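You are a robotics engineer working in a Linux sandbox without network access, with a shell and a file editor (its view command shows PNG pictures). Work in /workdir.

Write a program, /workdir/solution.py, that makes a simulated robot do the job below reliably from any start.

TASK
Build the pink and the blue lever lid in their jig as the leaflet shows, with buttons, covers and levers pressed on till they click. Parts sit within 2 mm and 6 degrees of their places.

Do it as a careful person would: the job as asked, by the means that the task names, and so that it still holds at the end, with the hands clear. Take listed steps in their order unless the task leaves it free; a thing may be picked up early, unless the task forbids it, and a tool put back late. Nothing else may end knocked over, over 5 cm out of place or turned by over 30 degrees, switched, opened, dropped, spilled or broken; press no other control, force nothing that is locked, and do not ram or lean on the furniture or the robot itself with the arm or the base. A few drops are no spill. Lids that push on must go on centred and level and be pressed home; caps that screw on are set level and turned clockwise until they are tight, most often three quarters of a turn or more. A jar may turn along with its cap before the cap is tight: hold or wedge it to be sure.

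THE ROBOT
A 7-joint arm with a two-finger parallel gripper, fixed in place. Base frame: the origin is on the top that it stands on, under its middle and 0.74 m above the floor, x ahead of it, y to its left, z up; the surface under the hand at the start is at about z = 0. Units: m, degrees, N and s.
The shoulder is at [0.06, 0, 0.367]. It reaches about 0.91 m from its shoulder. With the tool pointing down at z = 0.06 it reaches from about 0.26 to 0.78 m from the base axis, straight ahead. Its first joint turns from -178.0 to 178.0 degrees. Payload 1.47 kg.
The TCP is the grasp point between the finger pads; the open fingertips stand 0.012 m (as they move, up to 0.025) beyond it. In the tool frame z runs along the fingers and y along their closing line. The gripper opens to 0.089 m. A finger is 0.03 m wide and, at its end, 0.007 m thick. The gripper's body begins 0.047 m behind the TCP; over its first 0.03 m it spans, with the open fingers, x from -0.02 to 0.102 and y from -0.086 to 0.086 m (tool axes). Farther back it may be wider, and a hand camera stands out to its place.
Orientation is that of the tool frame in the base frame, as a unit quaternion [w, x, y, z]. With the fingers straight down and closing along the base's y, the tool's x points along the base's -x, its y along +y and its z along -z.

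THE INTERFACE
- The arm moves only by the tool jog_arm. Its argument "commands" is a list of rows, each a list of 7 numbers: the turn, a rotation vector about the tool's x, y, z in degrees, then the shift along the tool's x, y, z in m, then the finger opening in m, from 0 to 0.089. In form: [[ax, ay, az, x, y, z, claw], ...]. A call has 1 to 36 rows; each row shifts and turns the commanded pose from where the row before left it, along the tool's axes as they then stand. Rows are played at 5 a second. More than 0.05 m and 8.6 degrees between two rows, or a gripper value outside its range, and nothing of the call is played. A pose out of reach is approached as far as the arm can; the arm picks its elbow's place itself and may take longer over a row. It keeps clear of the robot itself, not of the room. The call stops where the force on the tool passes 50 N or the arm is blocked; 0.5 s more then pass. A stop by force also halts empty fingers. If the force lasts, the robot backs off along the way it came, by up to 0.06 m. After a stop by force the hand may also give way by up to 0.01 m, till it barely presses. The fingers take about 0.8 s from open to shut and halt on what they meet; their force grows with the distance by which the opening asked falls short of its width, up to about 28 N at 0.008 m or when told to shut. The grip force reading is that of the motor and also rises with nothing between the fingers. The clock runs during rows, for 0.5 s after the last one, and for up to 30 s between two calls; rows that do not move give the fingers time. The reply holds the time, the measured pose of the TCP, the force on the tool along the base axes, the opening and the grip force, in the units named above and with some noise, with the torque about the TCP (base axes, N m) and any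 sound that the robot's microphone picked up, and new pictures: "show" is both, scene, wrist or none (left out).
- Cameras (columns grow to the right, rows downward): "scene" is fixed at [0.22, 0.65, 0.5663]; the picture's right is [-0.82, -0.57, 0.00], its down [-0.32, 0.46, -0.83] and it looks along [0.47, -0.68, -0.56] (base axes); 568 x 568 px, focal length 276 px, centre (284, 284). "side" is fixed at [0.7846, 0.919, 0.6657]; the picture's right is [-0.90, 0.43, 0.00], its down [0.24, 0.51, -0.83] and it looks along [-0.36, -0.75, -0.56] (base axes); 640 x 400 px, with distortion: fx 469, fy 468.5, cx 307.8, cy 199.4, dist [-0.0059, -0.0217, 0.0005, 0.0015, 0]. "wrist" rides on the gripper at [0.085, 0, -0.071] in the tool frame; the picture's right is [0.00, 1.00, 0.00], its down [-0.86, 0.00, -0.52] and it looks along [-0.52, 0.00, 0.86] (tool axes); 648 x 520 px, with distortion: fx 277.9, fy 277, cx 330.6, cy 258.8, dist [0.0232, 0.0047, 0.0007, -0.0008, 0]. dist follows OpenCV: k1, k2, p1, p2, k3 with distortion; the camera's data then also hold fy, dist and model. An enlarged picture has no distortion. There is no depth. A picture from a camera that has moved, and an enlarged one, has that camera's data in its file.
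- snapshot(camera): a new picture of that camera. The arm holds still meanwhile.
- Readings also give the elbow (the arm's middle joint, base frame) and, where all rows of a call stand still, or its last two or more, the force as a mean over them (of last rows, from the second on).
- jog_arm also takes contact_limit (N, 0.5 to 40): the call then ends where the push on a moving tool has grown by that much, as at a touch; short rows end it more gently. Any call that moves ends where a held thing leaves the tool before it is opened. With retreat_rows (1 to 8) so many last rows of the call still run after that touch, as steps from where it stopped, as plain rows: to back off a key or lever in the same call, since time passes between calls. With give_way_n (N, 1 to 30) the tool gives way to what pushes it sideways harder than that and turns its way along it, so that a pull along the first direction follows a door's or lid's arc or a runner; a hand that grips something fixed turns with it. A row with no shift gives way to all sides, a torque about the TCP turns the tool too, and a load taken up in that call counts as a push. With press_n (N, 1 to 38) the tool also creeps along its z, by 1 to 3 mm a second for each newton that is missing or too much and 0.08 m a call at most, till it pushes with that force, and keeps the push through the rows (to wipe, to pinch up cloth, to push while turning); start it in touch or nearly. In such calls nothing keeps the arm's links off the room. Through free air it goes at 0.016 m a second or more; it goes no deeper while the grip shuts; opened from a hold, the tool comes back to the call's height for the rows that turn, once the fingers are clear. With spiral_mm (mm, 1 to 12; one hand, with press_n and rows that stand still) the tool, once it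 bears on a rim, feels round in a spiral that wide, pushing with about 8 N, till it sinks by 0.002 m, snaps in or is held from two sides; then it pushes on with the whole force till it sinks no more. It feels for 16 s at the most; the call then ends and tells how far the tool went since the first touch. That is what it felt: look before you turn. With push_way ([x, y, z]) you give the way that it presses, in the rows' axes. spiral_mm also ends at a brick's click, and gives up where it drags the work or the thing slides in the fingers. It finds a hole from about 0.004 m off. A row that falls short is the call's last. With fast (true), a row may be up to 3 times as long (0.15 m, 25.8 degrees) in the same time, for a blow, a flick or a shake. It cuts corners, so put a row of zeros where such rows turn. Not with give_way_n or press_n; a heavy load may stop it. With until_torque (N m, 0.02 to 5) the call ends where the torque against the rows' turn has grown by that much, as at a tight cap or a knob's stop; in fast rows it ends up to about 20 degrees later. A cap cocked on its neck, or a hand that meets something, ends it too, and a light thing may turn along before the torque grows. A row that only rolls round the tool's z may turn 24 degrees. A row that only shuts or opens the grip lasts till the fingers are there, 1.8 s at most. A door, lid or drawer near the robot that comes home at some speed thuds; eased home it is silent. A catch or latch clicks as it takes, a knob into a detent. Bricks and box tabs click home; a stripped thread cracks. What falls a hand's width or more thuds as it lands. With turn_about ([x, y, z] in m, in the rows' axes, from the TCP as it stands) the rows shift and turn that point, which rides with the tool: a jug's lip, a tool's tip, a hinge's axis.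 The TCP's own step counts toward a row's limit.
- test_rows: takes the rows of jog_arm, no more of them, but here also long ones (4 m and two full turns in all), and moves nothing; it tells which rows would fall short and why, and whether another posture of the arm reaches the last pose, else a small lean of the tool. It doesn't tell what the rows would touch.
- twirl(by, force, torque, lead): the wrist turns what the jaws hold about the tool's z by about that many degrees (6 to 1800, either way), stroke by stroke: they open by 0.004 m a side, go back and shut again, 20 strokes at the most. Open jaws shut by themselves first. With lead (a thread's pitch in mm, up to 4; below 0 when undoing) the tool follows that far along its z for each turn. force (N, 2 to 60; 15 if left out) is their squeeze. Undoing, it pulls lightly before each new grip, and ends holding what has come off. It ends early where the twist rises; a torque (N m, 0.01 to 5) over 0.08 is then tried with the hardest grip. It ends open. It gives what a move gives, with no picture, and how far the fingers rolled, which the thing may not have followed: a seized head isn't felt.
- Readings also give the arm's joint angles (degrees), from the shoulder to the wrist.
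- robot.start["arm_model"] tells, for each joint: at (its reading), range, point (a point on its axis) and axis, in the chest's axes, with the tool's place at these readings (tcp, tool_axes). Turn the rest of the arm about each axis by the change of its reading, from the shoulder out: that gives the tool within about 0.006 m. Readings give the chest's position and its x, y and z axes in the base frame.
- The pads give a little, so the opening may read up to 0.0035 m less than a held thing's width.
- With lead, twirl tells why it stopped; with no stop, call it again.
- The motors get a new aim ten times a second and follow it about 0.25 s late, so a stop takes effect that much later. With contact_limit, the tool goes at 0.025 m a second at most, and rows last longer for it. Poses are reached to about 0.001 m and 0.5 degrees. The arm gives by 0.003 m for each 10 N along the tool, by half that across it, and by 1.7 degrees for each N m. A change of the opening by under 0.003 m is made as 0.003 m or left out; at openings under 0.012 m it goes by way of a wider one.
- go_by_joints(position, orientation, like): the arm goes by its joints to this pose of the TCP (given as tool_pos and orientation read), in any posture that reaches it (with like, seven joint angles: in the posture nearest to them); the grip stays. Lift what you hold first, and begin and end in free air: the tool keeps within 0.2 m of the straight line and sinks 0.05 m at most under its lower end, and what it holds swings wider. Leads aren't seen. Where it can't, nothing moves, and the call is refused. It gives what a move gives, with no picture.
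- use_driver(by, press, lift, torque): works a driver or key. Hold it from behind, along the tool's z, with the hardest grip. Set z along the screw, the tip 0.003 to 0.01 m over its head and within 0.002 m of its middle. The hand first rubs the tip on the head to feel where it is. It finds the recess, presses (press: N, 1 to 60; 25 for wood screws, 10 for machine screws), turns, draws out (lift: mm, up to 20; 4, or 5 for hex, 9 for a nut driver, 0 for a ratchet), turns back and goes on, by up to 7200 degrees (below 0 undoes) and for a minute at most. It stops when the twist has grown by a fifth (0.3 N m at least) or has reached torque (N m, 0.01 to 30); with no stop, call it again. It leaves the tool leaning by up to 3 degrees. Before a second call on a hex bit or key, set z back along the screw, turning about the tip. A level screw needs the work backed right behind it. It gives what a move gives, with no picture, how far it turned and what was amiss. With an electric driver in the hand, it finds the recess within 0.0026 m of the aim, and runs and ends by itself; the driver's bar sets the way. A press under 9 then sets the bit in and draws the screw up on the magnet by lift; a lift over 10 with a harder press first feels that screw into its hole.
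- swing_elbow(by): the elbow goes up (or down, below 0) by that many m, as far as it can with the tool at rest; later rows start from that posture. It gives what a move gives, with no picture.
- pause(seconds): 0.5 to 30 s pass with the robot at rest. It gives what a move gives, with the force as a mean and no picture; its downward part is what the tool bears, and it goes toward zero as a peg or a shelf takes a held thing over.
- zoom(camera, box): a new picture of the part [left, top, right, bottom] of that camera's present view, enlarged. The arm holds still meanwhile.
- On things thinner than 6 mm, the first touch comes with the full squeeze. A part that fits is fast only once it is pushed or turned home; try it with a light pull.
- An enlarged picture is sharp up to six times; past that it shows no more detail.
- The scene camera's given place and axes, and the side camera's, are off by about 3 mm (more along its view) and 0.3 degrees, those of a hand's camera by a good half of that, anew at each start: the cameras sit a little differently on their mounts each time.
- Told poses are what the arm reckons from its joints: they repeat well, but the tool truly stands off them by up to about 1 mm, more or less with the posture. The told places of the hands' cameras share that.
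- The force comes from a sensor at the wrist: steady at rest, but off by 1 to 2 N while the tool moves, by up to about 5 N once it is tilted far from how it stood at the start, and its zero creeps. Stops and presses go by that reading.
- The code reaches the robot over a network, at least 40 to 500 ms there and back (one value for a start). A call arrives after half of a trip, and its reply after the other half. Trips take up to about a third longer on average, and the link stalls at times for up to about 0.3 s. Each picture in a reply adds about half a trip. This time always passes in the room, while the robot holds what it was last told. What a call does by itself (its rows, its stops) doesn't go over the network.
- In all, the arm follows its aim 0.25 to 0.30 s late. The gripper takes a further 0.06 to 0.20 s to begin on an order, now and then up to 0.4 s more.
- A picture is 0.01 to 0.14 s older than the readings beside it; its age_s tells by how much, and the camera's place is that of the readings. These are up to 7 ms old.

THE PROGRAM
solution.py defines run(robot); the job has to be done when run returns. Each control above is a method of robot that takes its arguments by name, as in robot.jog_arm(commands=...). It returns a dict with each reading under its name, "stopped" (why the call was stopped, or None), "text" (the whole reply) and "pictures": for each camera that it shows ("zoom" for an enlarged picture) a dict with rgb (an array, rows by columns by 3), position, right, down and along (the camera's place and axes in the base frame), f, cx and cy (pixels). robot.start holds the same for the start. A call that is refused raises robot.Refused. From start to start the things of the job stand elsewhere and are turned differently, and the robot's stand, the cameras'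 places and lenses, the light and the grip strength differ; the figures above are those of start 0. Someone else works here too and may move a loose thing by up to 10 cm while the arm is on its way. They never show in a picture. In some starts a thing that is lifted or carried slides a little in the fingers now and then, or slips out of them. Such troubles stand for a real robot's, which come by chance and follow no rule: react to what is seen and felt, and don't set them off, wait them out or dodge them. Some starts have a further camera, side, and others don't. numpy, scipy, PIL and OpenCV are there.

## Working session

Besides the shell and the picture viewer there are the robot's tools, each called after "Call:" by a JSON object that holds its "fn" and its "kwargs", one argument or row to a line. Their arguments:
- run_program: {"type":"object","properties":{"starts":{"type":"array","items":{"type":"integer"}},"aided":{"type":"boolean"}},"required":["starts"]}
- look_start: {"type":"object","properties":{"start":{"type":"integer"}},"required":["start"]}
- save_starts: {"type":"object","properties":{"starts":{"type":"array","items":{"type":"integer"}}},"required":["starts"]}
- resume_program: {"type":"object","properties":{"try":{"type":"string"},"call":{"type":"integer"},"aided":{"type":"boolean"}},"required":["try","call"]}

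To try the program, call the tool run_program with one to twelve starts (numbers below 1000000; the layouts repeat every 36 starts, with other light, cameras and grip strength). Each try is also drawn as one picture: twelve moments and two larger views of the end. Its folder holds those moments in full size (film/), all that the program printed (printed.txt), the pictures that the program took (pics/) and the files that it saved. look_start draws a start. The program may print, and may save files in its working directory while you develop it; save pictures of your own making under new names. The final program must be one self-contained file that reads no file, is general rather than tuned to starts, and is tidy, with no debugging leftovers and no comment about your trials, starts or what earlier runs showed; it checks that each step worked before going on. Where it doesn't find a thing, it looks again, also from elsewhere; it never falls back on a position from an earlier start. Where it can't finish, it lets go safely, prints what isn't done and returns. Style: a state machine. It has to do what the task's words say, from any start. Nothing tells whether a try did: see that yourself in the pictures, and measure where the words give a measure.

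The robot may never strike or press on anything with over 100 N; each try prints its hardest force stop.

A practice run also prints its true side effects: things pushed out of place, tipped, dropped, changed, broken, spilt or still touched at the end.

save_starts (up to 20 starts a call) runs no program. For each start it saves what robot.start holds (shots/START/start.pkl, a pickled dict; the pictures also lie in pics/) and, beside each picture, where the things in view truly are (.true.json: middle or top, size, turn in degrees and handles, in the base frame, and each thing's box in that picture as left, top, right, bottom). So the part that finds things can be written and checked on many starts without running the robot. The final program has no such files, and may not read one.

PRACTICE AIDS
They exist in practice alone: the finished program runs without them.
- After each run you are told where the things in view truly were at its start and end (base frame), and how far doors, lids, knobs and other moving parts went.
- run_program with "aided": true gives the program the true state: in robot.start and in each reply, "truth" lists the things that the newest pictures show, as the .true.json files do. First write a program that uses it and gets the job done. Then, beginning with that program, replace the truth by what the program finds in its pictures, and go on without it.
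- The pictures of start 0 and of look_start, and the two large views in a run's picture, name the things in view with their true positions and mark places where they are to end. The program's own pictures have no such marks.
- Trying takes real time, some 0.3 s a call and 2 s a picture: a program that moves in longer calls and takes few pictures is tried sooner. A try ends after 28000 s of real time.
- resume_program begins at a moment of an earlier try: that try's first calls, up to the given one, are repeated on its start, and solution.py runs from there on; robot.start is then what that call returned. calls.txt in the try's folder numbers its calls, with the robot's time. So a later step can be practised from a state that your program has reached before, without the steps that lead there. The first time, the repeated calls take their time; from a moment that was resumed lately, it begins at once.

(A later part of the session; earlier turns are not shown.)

```bash
cd /workdir/dev; cat src/a_geometry.py src/b_things.py
```

```text
"""Builds the pink and the blue lever lid in their jig.

Lengths are in millimetres and angles in degrees; poses are 4 x 4 matrices.
The program finds leaflet, jig and parts by fitting their shapes to pictures,
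and works through the leaflet's steps with the state machine in class Job.
"""
from collections import namedtuple
from dataclasses import dataclass, field, replace
from functools import cached_property, lru_cache
from itertools import islice, product

import cv2
import numpy as np
from scipy.spatial.transform import Rotation

# ---------------------------------------------------------------- geometry

X, Y, Z = np.eye(3)
SAME = np.eye(4)
inverse = np.linalg.inv
norm = np.linalg.norm


def frame(at=(0, 0, 0), turn=(0, 0, 0)):
    """The pose at a place, turned by a rotation vector."""
    pose = np.eye(4)
    pose[:3, :3] = cv2.Rodrigues(np.radians(np.array(turn, float)))[0]
    pose[:3, 3] = at
    return pose


def turned(axis, angle):
    return frame(turn=axis * angle)


def moved(pose, points):
    """The points, given in the axes of the pose, in the axes that the pose is given in."""
    return np.asarray(points) @ pose[:3, :3].T + pose[:3, 3]


def place_of(pose):
    return pose[..., :3, 3]


def turn_of(pose):
    return Rotation.from_matrix(pose[..., :3, :3]).as_rotvec(degrees=True)


def heading_of(vector):
    return np.degrees(np.arctan2(vector[..., 1], vector[..., 0]))


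def tilt_of(pose):
    return np.degrees(np.arccos(np.clip(pose[2, 2], -1, 1)))


def wrapped(angle):
    return (angle + 180) % 360 - 180


def unit(vectors):
    return vectors / np.maximum(norm(vectors, axis=-1, keepdims=True), 1e-9)


def swing(start, end):
    """The shortest turn that takes one direction to another, as a rotation vector."""
    axis = np.cross(start, end)
    return unit(axis) * np.degrees(np.arctan2(norm(axis), np.dot(start, end)))


def compass(angles):
    """Level unit vectors with these headings."""
    angles = np.radians(angles)
    return np.stack([np.cos(angles), np.sin(angles), np.zeros_like(angles)], -1)


def spaced(start, end, step):
    """Evenly spaced points between two ends, without the ends."""
    start, end = np.array(start, float), np.array(end, float)
    count = max(1, round(norm(end - start) / step))
    return start + np.outer((np.arange(count) + 0.5) / count, end - start)


def strokes(pairs, step):
    """Rows of (point, tangent) along straight lines."""
    rows = [np.empty((0, 6))]
    for start, end in pairs:
        points = spaced(start, end, step)
        rows.append(np.c_[points, np.tile(unit(np.subtract(end, start)), (len(points), 1))])
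    return np.vstack(rows)


# ------------------------------------------------------------------ shapes

class Round:
    """A cylinder, or with another radius at its top a cone, about an upright axis."""

    def __init__(self, radius, bottom, top, top_radius=None, x=0, cut=False):
        self.radii = (radius, top_radius or radius)
        self.heights = (bottom, top)
        self.axis = X * x
        self.cut = cut
        rim = compass(np.arange(0, 360, 15))
        self.corners = np.vstack([self.axis + rim * r + Z * z for r, z in zip(self.radii, self.heights)])

    def distance(self, points):
        z = points[..., 2]
        wall = np.hypot(points[..., 0] - self.axis[0], points[..., 1]) - np.interp(z, self.heights, self.radii)
        return np.maximum(wall, np.maximum(self.heights[0] - z, z - self.heights[1]))

    def edges(self, step):
        rows = []
        for radius, z in zip(self.radii, self.heights):
            angles = np.linspace(0, 360, max(16, round(2 * np.pi * radius / step)), endpoint=False)
            rows.append(np.c_[self.axis + compass(angles) * radius + Z * z, compass(angles + 90)])
        return np.vstack(rows)

    def limbs(self, eye, step):
        """The two lines along which the wall turns away from the eye."""
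        toward = eye - self.axis
        if self.cut or self.radii[0] != self.radii[1] or norm(toward[:2]) <= self.radii[0]:
            return strokes([], step)
        aside = np.degrees(np.arccos(self.radii[0] / norm(toward[:2])))
        feet = self.axis + compass(heading_of(toward) + np.array([aside, -aside])) * self.radii[0]
        return strokes([(foot + Z * self.heights[0], foot + Z * self.heights[1]) for foot in feet], step)


class Prism:
    """A convex anticlockwise outline between two heights, all of it set in a pose."""

    def __init__(self, outline, bottom, top, pose=SAME, cut=False):
        flat = np.c_[outline, np.zeros(len(outline))]
        self.corners = moved(pose, np.vstack([flat + Z * bottom, flat + Z * top]))
        outward = np.vstack([unit(np.cross(np.roll(flat, -1, 0) - flat, Z)), -Z, Z])
        self.normals = outward @ pose[:3, :3].T
        self.offsets = (self.corners @ self.normals.T).max(0)
        self.cut = cut

    def distance(self, points):
        return (points @ self.normals.T - self.offsets).max(-1)

    def edges(self, step):
        low, high = np.split(self.corners, 2)
        return strokes([*zip(low, np.roll(low, 1, 0)), *zip(high, np.roll(high, 1, 0)), *zip(low, high)], step)

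    def limbs(self, eye, step):
        return strokes([], step)


def box(x, y, z, cut=False):
    x, y = sorted(x), sorted(y)
    return Prism([(x[0], y[0]), (x[1], y[0]), (x[1], y[1]), (x[0], y[1])], *z, cut=cut)


class Shape:
    """Pieces that are added or cut away in their order, and marks: further lines to be seen."""

    def __init__(self, pieces, step=1.5, marks=None):
        self.pieces, self.step = pieces, step
        self.marks = strokes([], step) if marks is None else marks
        self.solids = [piece.corners for piece in pieces if not piece.cut]
        self.corners = np.vstack(self.solids)
        self.bounds = box(*zip(self.corners.min(0), self.corners.max(0)))
        self.middle = self.bounds.corners.mean(0)
        self.radius = norm(self.corners - self.middle, axis=1).max()

    def distance(self, points):
        """About how far the points are outside the shape; below zero inside."""
        result = np.full(points.shape[:-1], np.inf)
        for piece in self.pieces:
            distance = piece.distance(points)
            result = np.maximum(result, -distance) if piece.cut else np.minimum(result, distance)
        return result

    def filled(self, lines):
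        """The share of a small ring round each line's point that lies in the material."""
        first = unit(np.cross(lines[:, 3:], [0.31, 0.53, 0.79]))
        second = np.cross(lines[:, 3:], first)
        ring = 0.2 * compass(np.arange(0, 360, 12))
        points = lines[:, None, :3] + ring[:, :1] * first[:, None] + ring[:, 1:2] * second[:, None]
        return (self.distance(points) < 0).mean(1)

    @cached_property
    def edges(self):
        lines = np.vstack([piece.edges(self.step) for piece in self.pieces])
        lines = lines[np.unique(lines[:, :3].round(2) + 0.0, axis=0, return_index=True)[1]]
        share = self.filled(lines)
        creased = (abs(share - 0.5) > 0.08) & (abs(share - 0.5) < 0.45)
        return np.vstack([lines[creased], self.marks])

    def lines(self, eye):
        limbs = np.vstack([piece.limbs(eye, self.step) for piece in self.pieces])
        return np.vstack([self.edges, limbs[abs(self.filled(limbs) - 0.5) < 0.1]])

    def hides(self, points, eye):
        """Which of the points the shape hides from the eye (all in the shape's axes)."""
        rays = unit(eye - points)
        nearest = ((self.middle - points) * rays).sum(1)
        travelled = np.maximum(nearest - self.radius, 0.6)
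        hidden = np.zeros(len(points), bool)
        active = np.flatnonzero(norm(points + rays * nearest[:, None] - self.middle, axis=1) < self.radius)
        while len(active):
            distance = self.distance(points[active] + rays[active] * travelled[active, None])
            hidden[active] = distance < -0.12
            travelled[active] += np.maximum(distance, 0.5)
            active = active[~hidden[active] & (travelled[active] < nearest[active] + self.radius)]
        return hidden


def label_marks(x):
    corners = [(x - 25, 39, 12.2), (x + 25, 39, 12.2), (x + 25, 53, 12.2), (x - 25, 53, 12.2)]
    return strokes(zip(corners, np.roll(corners, 1, 0)), 3)


def nest_pieces(x):
    return [Round(36, 11, 26, x=x), Round(26.2, 20, 60, x=x, cut=True), Round(26.2, 24.5, 26, 27.7, x=x, cut=True),
            Round(18.2, 12, 60, x=x, cut=True), Round(18.2, 19, 20, 19.2, x=x, cut=True)]


JIG = Shape([box((-99, 99), (-44, 54), (0, 12)), box((-123, 123), (-12, 12), (0, 4)), *nest_pieces(55), *nest_pieces(-55)], 3,
            np.vstack([label_marks(55), label_marks(-55)]))

VALVE = Shape([Round(17.5, 0, 3.3), Round(3.5, 3.3, 45), Round(3.5, 45, 46, 2.5)])
SEAL = Shape([Round(17, 0, 3), Round(7, 3, 11), Round(3.9, 0, 11, cut=True)])
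STOPPER = Shape([Round(21.5, 0, 4, 25.5), Round(25.5, 4, 23), Round(25.5, 23, 24, 24.5), Round(22.4, 13.3, 60, cut=True),
                 Round(3.9, 0, 13.3, cut=True), Round(12.5, 0, 9, cut=True)], 2)
BUTTON = Shape([Round(7, 0, 10), Round(7, 10, 11, 2), Round(3.8, 0, 8, cut=True)], 1)
COVER = Shape([Round(30, 0, 26.8), Prism([(14.4, -7.6), (29, -7.6), (33.9, 0), (29, 7.6), (14.4, 7.6)], 18, 26.8),
               Round(30, 0, 18), box((-29, 14.4), (-7.6, 7.6), (18, 26.8), cut=True),
               box((-31, -28), (-7.6, 7.6), (18, 28), cut=True), Round(9, 15, 18, cut=True),
               Round(26, 0, 15, cut=True)], 2)
SLOT_ENDS = Shape([box((-40, 40), (-7, 7), (17, 28)), box((-12, 12), (-8, 8), (16, 29), cut=True)])
LEVER = Shape([box((-12.5, 33), (-7, 7), (0.4, 3.6)), box((29.2, 33), (-7, 7), (-5, 0.4)),
               Prism([(-12.5, -8.9), (-12.5, 8.9), (-28.4, 8.9), (-31.5, 7.6), (-32.8, 4.5), (-32.8, -4.5),
                      (-31.5, -7.6), (-28.4, -8.9)], 0.7, 8.5)])
SPRING = Shape([Round(5.8, 0, 15.7), Round(4.7, 0, 15.7, cut=True)], 0.8)
TURNS = np.linspace(0, 6, 150)
COIL = 5.1 * compass(360 * TURNS) + np.outer(np.interp(TURNS, (0, 1, 5, 6), (0.4, 1.65, 14.55, 15.8)), Z)
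REST = Shape([box((-24.7, 24.7), (-15.5, 15.5), (0, 4)), box((-24.7, 24.7), (-4.7, 4.7), (4, 17.5))], 2)
LEAFLET = Shape([Prism([(-56, 264), (92, 0), (95, 0), (-54, 266)], -210, 210, frame(turn=np.full(3, 120 / np.sqrt(3)))),
                 box((-210, 210), (-97, 93), (0, 2))], 10)
WALLS = Shape([box((-900, 900), (-300, -105), (0, 1200)), box((-900, -650), (-105, 1200), (0, 1200)),
               box((650, 900), (-105, 1200), (0, 1200))])
BENCH = box((-620, 620), (-85, 660), (-10, 10))
TABLE = Shape([box((-1500, 1500), (-1500, 1500), (-100, 0))])
POLE = Shape([Round(32, 100, 1000)], 10)
STAND = Shape([box((-138, 139), (-131, 217), (69, 103)), Round(110, 0, 69), Round(63, 103, 290, x=60),
               Round(100, 290, 440, x=60)], 10)


@dataclass(eq=False)
class Kind:
    """A kind of thing: its colours, and the turns from upright in which it can lie on the bench."""
    name: str
    shape: Shape
    colours: tuple
    lies: tuple = ((0, 0, 0),)
    is_round: bool = True

    @property
    def rolls(self):
        return self.is_round and any(0 < lie[1] < 180 for lie in self.lies)


KINDS = {kind.name: kind for kind in (
    Kind("valve", VALVE, ("pale",), ((0, 0, 0), (0, 108, 0))),
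    Kind("seal", SEAL, ("orange",), ((0, 0, 0), (0, 180, 0))),
    Kind("stopper", STOPPER, ("pink", "blue"), ((0, 0, 0), (0, 90, 0), (0, 180, 0))),
    Kind("spring", SPRING, ("wire",), ((0, 0, 0), (0, 90, 0))),
    Kind("button", BUTTON, ("red",), ((0, 0, 0), (0, 90, 0), (0, 180, 0))),
    Kind("cover", COVER, ("pink", "blue"), ((0, 0, 0), (0, -90, 0), (0, 180, 0)), False),
    Kind("lever", LEVER, ("pale",), ((0, -5, 0), (90, 0, 0), (-90, 0, 0), (179.7, 0, -10)), False),
    Kind("rest", REST, ("black",), is_round=False))}
JIG_KIND = Kind("jig", JIG, ("grey",), is_round=False)


@dataclass(eq=False)
class Thing:
    """Something in the room. The margin is the distance to keep from it, the weight how well it was seen.

    Its rivals are other ways to lie that fit the picture nearly as well.
    """
    name: str
    shape: Shape
    pose: np.ndarray
    margin: float = 1.5
    colour: str = ""
    weight: float = 0
    examined: bool = False
    tints: list = field(default_factory=list)
    rivals: list = field(default_factory=list)

    @property
    def middle(self):
        return moved(self.pose, self.shape.middle)

    @property
    def corners(self):
        return moved(self.pose, self.shape.corners)

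    def stands_over(self, point):
        footprint = cv2.convexHull(np.float32(self.corners[:, :2]))
        return cv2.pointPolygonTest(footprint, (float(point[0]), float(point[1])), True) > -3

    def overlaps(self, other):
        """Whether two sightings cannot both be true; a part may well lie on a rest."""
        alike = (self.name == "rest") == (other.name == "rest")
        return alike and (self.stands_over(other.middle) or other.stands_over(self.middle))


def fingertip(gap):
    """How far the fingertips stand beyond the TCP at this opening."""
    return 12 + 55 * (np.sqrt(1 - (0.6448 - (89 - gap) / 110) ** 2) - 0.7644)


def hand_boxes(gap):
    """The hand as ranges of x, y and z in the tool's axes: first the two blades, then the rest."""
    half, tip = gap / 2, fingertip(gap)
    fingers = [((-x, x), sorted((side * (half + inner), side * (half + outer))), (tip - back, tip - front))
               for x, inner, outer, front, back in ((15, 0, 7, 0, 42), (9, 7, 12.5, 14, 42), (15, 3, 17, 42, 56),
                                                    (17, 3, 32, 55, 72))
               for side in (1, -1)]
    reach = 50 + 0.41 * gap
    return fingers + [((-21, 21), (-reach, reach), (-80, -47)), ((-38, 38), (-55, 55), (-150, -80)),
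                      ((62, 104), (-22, 22), (-102, -52)), ((38, 80), (-15, 15), (-150, -95)),
                      ((-78, -38), (-28, 28), (-155, -85))]


@lru_cache(None)
def hand_shape(gap):
    return Shape([box(*ranges) for ranges in hand_boxes(gap)[:9]], 5)


@lru_cache(None)
def hand_balls(gap):
    """Rows of (x, y, z, radius) that cover the hand's surface."""
    rows = []
    for number, ranges in enumerate(hand_boxes(gap)):
        step, radius = (5, 0) if number < 4 else (9, 1.5) if number < 8 else (18, 4)
        grid = np.array(list(product(*(np.linspace(a, b, int(np.ceil((b - a) / step)) + 1) for a, b in ranges))))
        skin = grid[box(*ranges).distance(grid) > -0.01]
        rows.append(np.c_[skin, np.full(len(skin), radius)])
    return np.vstack(rows)
```

```bash
cd /workdir/dev; cat src/c_vision.py src/d_arm.py
```

```text
# ---------------------------------------------------------------- pictures

CUBE = np.array(list(product((-1, 1), repeat=3)))


def painted(outlines, size):
    mask = np.zeros(tuple(size[::-1]), np.uint8)
    for outline in outlines:
        cv2.fillConvexPoly(mask, np.int32(outline.clip(-6e4, 6e4) * 8), 1, shift=3)
    return mask


def disc(radius):
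    return cv2.getStructuringElement(cv2.MORPH_ELLIPSE, (2 * round(min(radius, 20)) + 1,) * 2)


class View:
    """A picture, freed of distortion, with its camera's pose and the screens that hide parts of it."""

    def __init__(self, picture, pose=None, screens=()):
        self.rgb = np.ascontiguousarray(picture["rgb"], np.uint8)
        self.size = np.array(self.rgb.shape[1::-1])
        self.focal = picture["f"]
        self.centre = np.array([picture["cx"], picture["cy"]]) - 0.5
        if "dist" in picture:
            ideal = np.array([[self.focal, 0, self.centre[0]], [0, self.focal, self.centre[1]], [0, 0, 1]])
            lens = ideal * np.diag([0, picture["fy"] / self.focal - 1, 0]) + ideal
            self.rgb = cv2.undistort(self.rgb, lens, np.array(picture["dist"]), None, ideal)
        if pose is None:
            axes = np.column_stack([picture["right"], picture["down"], picture["along"]])
            pose = frame(np.array(picture["position"]) * 1000, Rotation.from_matrix(axes).as_rotvec(degrees=True))
        self.pose = pose
        self.screens = list(screens)

    @property
    def eye(self):
        return place_of(self.pose)

    def project(self, points):
        local = (np.asarray(points) - self.eye) @ self.pose[:3, :3]
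        return self.centre + self.focal * local[..., :2] / np.maximum(local[..., 2:], 1)

    def on_level(self, pixels, height):
        """Where the rays through the pixels meet a level plane."""
        flat = (np.asarray(pixels) - self.centre) / self.focal
        rays = np.concatenate([flat, np.ones_like(flat[..., :1])], -1) @ self.pose[:3, :3].T
        return self.eye + rays * (height - self.eye[2]) / np.minimum(rays[..., 2:], -0.05)

    def scale(self, points):
        """Pixels to the millimetre at the points."""
        return self.focal / np.maximum((np.asarray(points) - self.eye) @ self.pose[:3, 2], 1)

    @property
    def bench_scale(self):
        return self.scale(self.on_level(self.size / 2, 0))

    def frames(self, points):
        pixels = self.project(points)
        return ((pixels > 3) & (pixels < self.size - 4)).all(-1)

    def shows(self, points, screens=()):
        """Which points lie in the picture and behind none of the screens."""
        shown = self.frames(points)
        for screen in [*self.screens, *screens]:
            back = inverse(screen.pose)
            shown[shown] = ~screen.shape.hides(moved(back, points[shown]), moved(back, self.eye))
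        return shown

    @cached_property
    def slopes(self):
        """The colours' slopes along the rows and along the columns, in units of the picture's grain."""
        smooth = cv2.GaussianBlur(self.rgb.astype(np.float32), (0, 0), 1.0)
        across, down = (cv2.Sobel(smooth, -1, *order, scale=1 / 8) for order in ((1, 0), (0, 1)))
        grain = 1.0 + 1.5 * np.median(norm(across[::4, ::4], axis=-1))
        return across / grain, down / grain

    @cached_property
    def tones(self):
        """Each pixel's redness, brightness and blueness, as logarithms."""
        red, green, blue = np.log(cv2.GaussianBlur(self.rgb.astype(np.float32), (0, 0), 1) + 10).transpose(2, 0, 1)
        return np.dstack([red - green, green, blue - green])

    @cached_property
    def contrasts(self):
        """How each pixel's tones differ from those of the green bench top round it."""
        red, _, blue = self.tones.transpose(2, 0, 1)
        green = (red < -0.22) & (red + blue < -0.18)
        usual = np.median(blue[green]) if green.any() else 0
        top = cv2.erode(np.uint8(green & (cv2.blur(blue, (5, 5)) < usual + 0.05)), np.ones((7, 7)))
        sums = cv2.resize(np.dstack([self.tones, np.ones_like(red)]) * top[..., None], None, fx=0.125, fy=0.125,
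                          interpolation=cv2.INTER_AREA)
        sums = cv2.GaussianBlur(sums, (0, 0), 2.5) + 0.01 * cv2.GaussianBlur(sums, (0, 0), 12) + 1e-5 * sums.mean((0, 1))
        return self.tones - cv2.resize(sums[..., :3] / (sums[..., 3:] + 1e-12), tuple(self.size))

    @cached_property
    def covered(self):
        """How surely each pixel shows something else than the bench top, from 0 to 1; slits and bores count as covered."""
        red, bright, blue = self.contrasts.transpose(2, 0, 1)
        strangeness = np.maximum(red + 0.8 * blue.clip(0) + 0.3 * (bright - 0.15).clip(0), 2.4 * cv2.blur(blue, (3, 3)))
        covered = np.clip(strangeness / 0.16 - 0.5, 0, 1)
        covered = cv2.morphologyEx(covered, cv2.MORPH_CLOSE, disc(1.2 * self.bench_scale))
        _, labels, stats, _ = cv2.connectedComponentsWithStats(np.uint8(covered < 0.7))
        return np.maximum(covered, ((stats[:, 4] < 90 * self.bench_scale ** 2)[labels]) & (labels > 0))

    @cached_property
    def colours(self):
        """For each colour's name the pixels that may have it. Glare turns any colour white."""
        red, _, blue = self.tones.transpose(2, 0, 1)
        bright = self.contrasts[..., 1]
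        plain = (red > -0.13) & (red < 0.18) & (abs(blue) < 0.18)
        glare = 0.7 * (plain & (bright > 0.5))
        glints = cv2.dilate(cv2.morphologyEx(bright, cv2.MORPH_TOPHAT, disc(2 * self.bench_scale)), disc(2 * self.bench_scale))
        return {"pale": plain * np.clip(1 + 2 * bright, 0, 1), "black": plain * np.clip(-8 * bright, 0, 1),
                "grey": 1.0 * (red < 0.18), "wire": (red < 0.18) * np.clip(8 * glints - 0.6, 0, 1),
                "orange": 1.0 * ((red > 0.2) & (blue < -0.15)),
                "red": np.maximum((red > 0.35) & (blue > -0.22), 0.5 * (red > 0.12)),
                "pink": np.maximum((red > 0.1) & (red < 0.75) & (blue > -0.15), glare),
                "blue": np.maximum((red < -0.03) & (blue - red > 0.12), glare)}

    def outlines(self, shape, pose, grow=0):
        """Convex polygons that make up the silhouette of the shape, grown by so much."""
        steps = grow * CUBE if grow else np.zeros((1, 3))
        solids = [self.ahead(moved(pose, solid[:, None] + steps).reshape(-1, 3)) for solid in shape.solids]
        return [cv2.convexHull(np.float32(self.project(corners)))[:, 0] for corners in solids if len(corners)]

    def ahead(self, corners):
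        """The corners of as much of a convex solid as lies ahead of the camera."""
        depths = (corners - self.eye) @ self.pose[:3, 2] - 25
        front = depths > 0
        shares = depths[front, None] / (depths[front, None] - depths[~front])
        cuts = corners[front, None] + shares[..., None] * (corners[~front] - corners[front, None])
        return np.vstack([corners[front], cuts.reshape(-1, 3)])

    def silhouette(self, things, grow=0):
        """The pixels that the things cover, each grown by so many times its margin."""
        return painted([outline for thing in things for outline in
                        self.outlines(thing.shape, thing.pose, grow * thing.margin)], self.size) > 0

    def edges_near(self, pixels, normals, reach):
        """Offsets and weights of the four clearest edges that cross each pixel's normal within reach."""
        steps = np.arange(-np.ceil(reach) - 1, np.ceil(reach) + 1.1, 0.7)
        spots = (pixels[:, None] + normals[:, None] * steps[:, None]).astype(np.float32)
        across, down = (cv2.remap(slope, spots, None, cv2.INTER_LINEAR) for slope in self.slopes)
        nx, ny = normals.astype(np.float32).T[:, :, None, None]
        strength = norm(across * nx + down * ny, axis=-1)
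        aligned = np.maximum(strength - 1.2 * norm(down * nx - across * ny, axis=-1), 0)[:, 1:-1]
        before, here, after = strength[:, :-2], strength[:, 1:-1], strength[:, 2:]
        weights = ((here > before) & (here >= after)) * aligned ** 2 / (aligned ** 2 + 1 + 2 * aligned)
        offsets = steps[1:-1] + 0.35 * (before - after) / np.minimum(before - 2 * here + after, -1e-6)
        best = np.argsort(-weights, axis=1)[:, :4]
        return np.take_along_axis(offsets, best, 1).clip(-999, 999), np.take_along_axis(weights, best, 1)


Fit = namedtuple("Fit", "pose support seen")


def sight_lines(view, shape, pose, screens):
    """The shape's visible edge points and, for each, the normal in the picture."""
    lines = shape.lines(moved(inverse(pose), view.eye))
    points, tangents = moved(pose, lines[:, :3]), lines[:, 3:] @ pose[:3, :3].T
    along = view.project(points + 0.1 * tangents) - view.project(points)
    keep = view.shows(points, [Thing("", shape, pose), *screens]) & (norm(along, axis=1) > 0.03 * view.scale(points))
    return points[keep], unit(along[keep]) @ [[0, 1], [-1, 0]]


def fit(shape, pose, views, spread, screens=(), axes=SAME, pivot=None, mount_spread=(0,) * 6):
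    """Moves a shape till its edges lie on those in the views.

    The spread says how far off the pose may be: three shifts along the axes, and three turns about
    them through the pivot. With a mount_spread the views' common camera mount is corrected as well.
    The support is the share of the visible edges that were found.
    """
    spreads = np.array([*spread, *mount_spread], float)
    free = spreads > 0
    pivot = shape.middle if pivot is None else pivot
    basis = axes[:3, :3]
    total = np.zeros(free.sum())
    random = np.random.default_rng(0)
    support = seen = 0
    for scatter, starts in ((1, 60), (0.4, 20), (0.1, 1), (0.03, 1)):
        origin = moved(pose, pivot)
        gathered = []
        for view in views:
            points, normals = sight_lines(view, shape, pose, screens)
            if len(points) < 5:
                continue
            pixels, scale = view.project(points), view.scale(points)
            slant = -((pixels - view.centre) * normals).sum(1) / view.focal
            pull = np.c_[normals, slant] @ view.pose[:3, :3].T
            effect = np.c_[pull @ basis, np.radians(np.cross(points - origin, pull)) @ basis,
                           -pull @ view.pose[:3, :3], -np.radians(np.cross(points - view.eye, pull)) @ view.pose[:3, :3]]
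            effect = effect[:, free] * spreads[free]
            blur = max(0.2, 0.8 / np.median(scale))
            reach = 2.2 * scatter * np.percentile(norm(effect, axis=1), 90) + 4 * blur
            offsets, weights = view.edges_near(pixels, normals, reach * np.median(scale))
            gathered.append((effect, offsets / scale[:, None], weights, np.full(len(points), blur)))
        if not gathered:
            return Fit(pose, 0, 0)
        effect, offsets, weights, blur = (np.concatenate(column) for column in zip(*gathered))
        tries = scatter * random.normal(size=(starts, len(total))) * (np.arange(starts) > 0)[:, None]
        step, support = settle(effect, offsets, weights, blur, tries, total, scatter)
        seen = len(effect) * shape.step
        total += step
        change = np.zeros(12)
        change[free] = step * spreads[free]
        pose = frame(origin + basis @ change[:3], basis @ change[3:6]) @ frame(-origin) @ pose
        for view in views:
            view.pose = view.pose @ frame(change[6:9], change[9:])
    return Fit(pose, support, seen)


def settle(effect, offsets, weights, blur, tries, total, scatter):
    """Lets each try slide onto the nearest edges; gives the best one and its support."""
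    count = effect.shape[1]
    worth = min(0.25, 60 / len(effect))
    products = (effect[:, :, None] * effect[:, None]).reshape(len(effect), -1)
    wide = 0.4 * scatter * np.percentile(norm(effect, axis=1), 75)
    for share in (1, 0.7, 0.5, 0.3, 0.15, 0, 0, 0):
        width = blur + share * wide
        misses = offsets - (tries @ effect.T)[..., None]
        pulls = weights * np.exp(-0.5 * (misses / width[:, None]) ** 2)
        held = pulls.sum(-1)
        trust = worth * np.minimum(held, 1) / width ** 2
        miss = (pulls * misses).sum(-1) / (held + 1e-9)
        stiffness = (trust @ products).reshape(-1, count, count) + np.eye(count)
        tries = tries + np.linalg.solve(stiffness, ((trust * miss) @ effect - total - tries)[..., None])[..., 0]
    found = pulls.max(-1)
    best = np.argmax(worth * found.sum(1) - 0.25 * ((total + tries) ** 2).sum(1))
    return tries[best], found[best].mean()


# --------------------------------------------------------------------- arm

PIVOT = 60 * X
SHOULDER = PIVOT + 367 * Z
WRIST = -247 * Z  # in the tool's axes
OPEN = 89


def polar(pose):
    """A hand pose as azimuth, radius, height, two leans and spin; at no spin the camera is outermost."""
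    offset = place_of(pose) - PIVOT
    local = turned(Z, -heading_of(offset)) @ pose
    lean = swing(-Z, local[:3, 2])
    spin = heading_of((frame(turn=-lean) @ local)[:3, 0])
    return np.array([heading_of(offset), norm(offset[:2]), offset[2], lean[0], lean[1], spin])


def spin_of(pose):
    """The spin of a hand whose closing line is level."""
    return wrapped(heading_of(pose[:3, 1]) + 90 - heading_of(place_of(pose) - PIVOT))


def from_polar(azimuth, radius, height, roll, pitch, spin):
    return (frame(PIVOT + compass(azimuth) * radius + Z * height, Z * azimuth) @ frame(turn=(roll, pitch, 0))
            @ turned(Z, spin) @ turned(X, 180))


def sweep(start, goal, step=36):
    """The poses of an arc round the robot, close enough together for rows of a move."""
    first, last = polar(start), polar(goal)
    change = last - first
    length = norm([np.radians(change[0]) * max(first[1], last[1]), change[1], change[2]])
    angle = abs(change[0] + change[5]) + norm(change[3:5]) + abs(change[0]) * np.radians(norm(last[3:5]) + norm(change[3:5]))
    count = int(max(1, np.ceil(length / step), np.ceil(angle / 8)))
    return [from_polar(*first + change * (k + 1) / count) for k in range(count)]


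def line(start, goal, step=36):
    """The poses of a straight move."""
    change = inverse(start) @ goal
    shift, turn = place_of(change), turn_of(change)
    count = int(max(1, np.ceil(norm(shift) / step), np.ceil(norm(turn) / 8)))
    return [start @ frame(shift * (k + 1) / count, turn * (k + 1) / count) for k in range(count)]


def between(*stops):
    """The postures of straight moves by the joints from stop to stop."""
    return [joints for first, last in zip(stops, stops[1:])
            for joints in np.linspace(first, last, 2 + int((abs(last - first) * [4, 4, 3, 3, 2, 2, 1]).max() / 8))]


def raised(pose, by):
    return frame(Z * by) @ pose


def backed(pose, by):
    return pose @ frame(-Z * by)


def agree(first, second, shift, turn):
    change = inverse(first) @ second
    return norm(place_of(change)) < shift and norm(turn_of(change)) < turn


class Chain:
    """The arm's joints, from the model that the robot gives of itself."""

    def __init__(self, start, tool):
        model, chest = start["arm_model"], np.array(start["chest axes"])
        self.zero, self.tool = np.array(model["at"]), tool
        self.low, self.high = np.array(model["range"]).T + [[6], [-6]]
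        self.low[3], self.high[3] = 36, self.high[3] + 4  # the elbow may fold nearly shut, but not stretch out
        self.points = (np.array(model["point"]) @ chest + start["chest position"]) * 1000
        self.axes = unit(np.array(model["axis"]) @ chest)

    def forward(self, joints):
        """The tool's pose, and each joint's place and axis."""
        pose, points, axes = SAME, [], []
        for point, axis, angle in zip(self.points, self.axes, joints - self.zero):
            points.append(moved(pose, point))
            axes.append(pose[:3, :3] @ axis)
            step = turned(axis, angle)
            step[:3, 3] = point - step[:3, :3] @ point
            pose = pose @ step
        return pose @ self.tool, np.array(points), np.array(axes)

    def solve(self, goal, joints, rounds, ease=np.ones(7), slack=0):
        """The posture near this one that reaches the goal within the joints' ranges, or None."""
        for _ in range(rounds):
            pose, points, axes = self.forward(joints)
            twist = cv2.Rodrigues(goal[:3, :3] @ pose[:3, :3].T)[0].ravel()
            error = np.r_[place_of(goal) - place_of(pose), 200 * twist]
            if norm(error) < 0.5:
                return joints if ((joints > self.low - slack) & (joints < self.high + slack)).all() else None
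            effect = np.c_[np.cross(axes, place_of(pose) - points), 200 * axes].T * ease
            step = ease * np.degrees(effect.T @ np.linalg.solve(effect @ effect.T + 30 * np.eye(6), error))
            joints = joints + step / max(1, abs(step).max() / 20)
        return None

    def plain(self, goal):
        """The posture for a goal that keeps the elbow upright, or None."""
        azimuth, radius, *_, spin = polar(goal)
        guess = np.array([azimuth, radius / 10 - 15, 0, 200 - radius / 5, 0, radius / 12, -spin])
        return self.solve(goal, guess, 25, np.array([1, 1, 0.3, 1, 1, 1, 1]))

    def follow(self, poses, joints):
        """The postures in which the arm would pass the poses, or None."""
        postures, slack = [], np.maximum(joints - self.high, self.low - joints).clip(0) + 1
        for pose in poses:
            joints = self.solve(pose, joints, 8, slack=slack)
            if joints is None:
                return None
            postures.append(joints)
        return postures

    def crossings(self, first, last):
        """Rows of postures that lead from one to another: straight by the joints, or with the hand kept to an arc."""
        yield np.linspace(first, last, 2 + int(abs(last - first)[0] / 70))
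        arc = np.linspace(polar(self.forward(first)[0]), polar(self.forward(last)[0]), 5)
        stops = [self.solve(from_polar(*place), guess, 25) for place, guess in zip(arc, np.linspace(first, last, 5))]
        if all(stop is not None for stop in stops):
            yield stops

    def balls(self, joints):
        """Rows of (x, y, z, radius) that cover the arm from the upper arm to the wrist."""
        tool, points, axes = self.forward(joints)
        wrist = moved(tool, WRIST)
        links = ((points[1], points[2], 60), (points[3], points[5], 66), (points[5], wrist, 58),
                 (wrist, moved(tool, -160 * Z), 48), (points[3] - 45 * axes[3], points[3] + 45 * axes[3], 58))
        return np.vstack([np.c_[np.linspace(a, b, 6), np.full(6, radius)] for a, b, radius in links])


class Arm:
    """The robot's controls in millimetres. The aim is the pose that the robot was last told."""

    def __init__(self, robot):
        self.robot = robot
        self.clicks = 0
        self.read(robot.start)
        self.aim, self.claw = self.pose, min(self.gap, OPEN)
        self.chain = Chain(robot.start, self.pose)

    def read(self, reply):
        turn = Rotation.from_quat(np.roll(reply["orientation"], -1)).as_rotvec(degrees=True)
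        self.pose = frame(np.array(reply["tool_pos"]) * 1000, turn)
        self.joints = np.array(reply["joint angles"], float)
        self.gap = reply["finger_gap"] * 1000
        self.force = np.array(reply.get("mean force", reply["wrist_force"]), float)
        self.stopped = reply["stopped"]
        self.clicks += any(sound in str(reply.get("heard", "")) for sound in ("snap", "click"))
        trace(self, reply)  #dbg

    def play(self, poses, claw=None, **options):
        """Goes through the poses; False if the robot stopped on the way."""
        self.claw = self.claw if claw is None else claw
        for first in range(0, len(poses), 36):
            path = [self.aim, *poses[first:first + 36]]
            steps = [inverse(a) @ b for a, b in zip(path, path[1:])]
            rows = [[*turn_of(step).tolist(), *(place_of(step) / 1000).tolist(), self.claw / 1000] for step in steps]
            self.read(self.robot.jog_arm(commands=rows, **options))
            self.aim = path[-1]
            if self.stopped:
                self.aim = self.pose.copy()
                if "contact_limit" in options:
                    way = unit(place_of(path[-1]) - place_of(path[0]))
                    self.aim = frame(way * (way @ (place_of(self.pose) - place_of(path[0])))) @ path[0]
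                return False
        return True

    def go(self, goal, step=36, **options):
        """A straight move through free air, after which aim and pose have to agree."""
        arrived = self.play(line(self.aim, goal, step), **options)
        self.trim()
        return arrived

    def trim(self):
        """Draws the aim toward the pose, so that small errors in keeping track of it die away."""
        error = inverse(self.aim) @ self.pose
        share = 1 if norm(place_of(error)) > 2.5 else 0.12
        self.aim = self.aim @ frame(share * place_of(error), share * turn_of(error))

    def feel(self, goal, limit, step=3):
        """A slow straight move, slowest toward its end, that stops at a touch; True if it touched."""
        poses = [self.aim, *line(self.aim, goal, step)]
        near = max(0, len(poses) - 1 - round(6 / step))
        return not self.play(poses[1:near + 1] + line(poses[near], goal, step / 2), contact_limit=limit)

    def centre(self, goal, within, point=(0, 0, 0)):
        """Overdrives the aim sideways till this point of the hand, whose joints stick a little, stands as at the goal."""
        for _ in range(4):
            error = (moved(goal, point) - moved(self.pose, point)) * (1, 1, 0)
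            if norm(error) > within:
                self.play([frame(0.7 * error) @ self.aim])

    def rub(self, depth, radius):
        """Bears down and goes round a small circle, so that what is held slips off a rim."""
        low = raised(self.aim, -depth)
        self.play([low, *(frame(radius * way) @ low for way in compass(np.arange(0, 361, 45))), low])

    def grip(self, claw):
        self.play([self.aim], claw)

    def rest(self):
        self.read(self.robot.pause(seconds=0.5))

    def take_posture(self, joints):
        """Goes straight by the joints; where the robot declines that, the hand takes the same way by rows."""
        goal = self.chain.forward(joints)[0]
        turn = np.roll(Rotation.from_matrix(goal[:3, :3]).as_quat(), 1)
        try:
            self.read(self.robot.go_by_joints(position=(place_of(goal) / 1000).tolist(), orientation=turn.tolist(),
                                              like=joints.tolist()))
        except self.robot.Refused:
            note('REFUSED', joints)  #dbg
            stops = [self.aim, *(self.chain.forward(posture)[0] for posture in between(self.joints, joints)[1:])]
            return self.play([pose for a, b in zip(stops, stops[1:]) for pose in line(a, b)])
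        self.aim = self.pose if self.stopped else goal
        return not self.stopped
```

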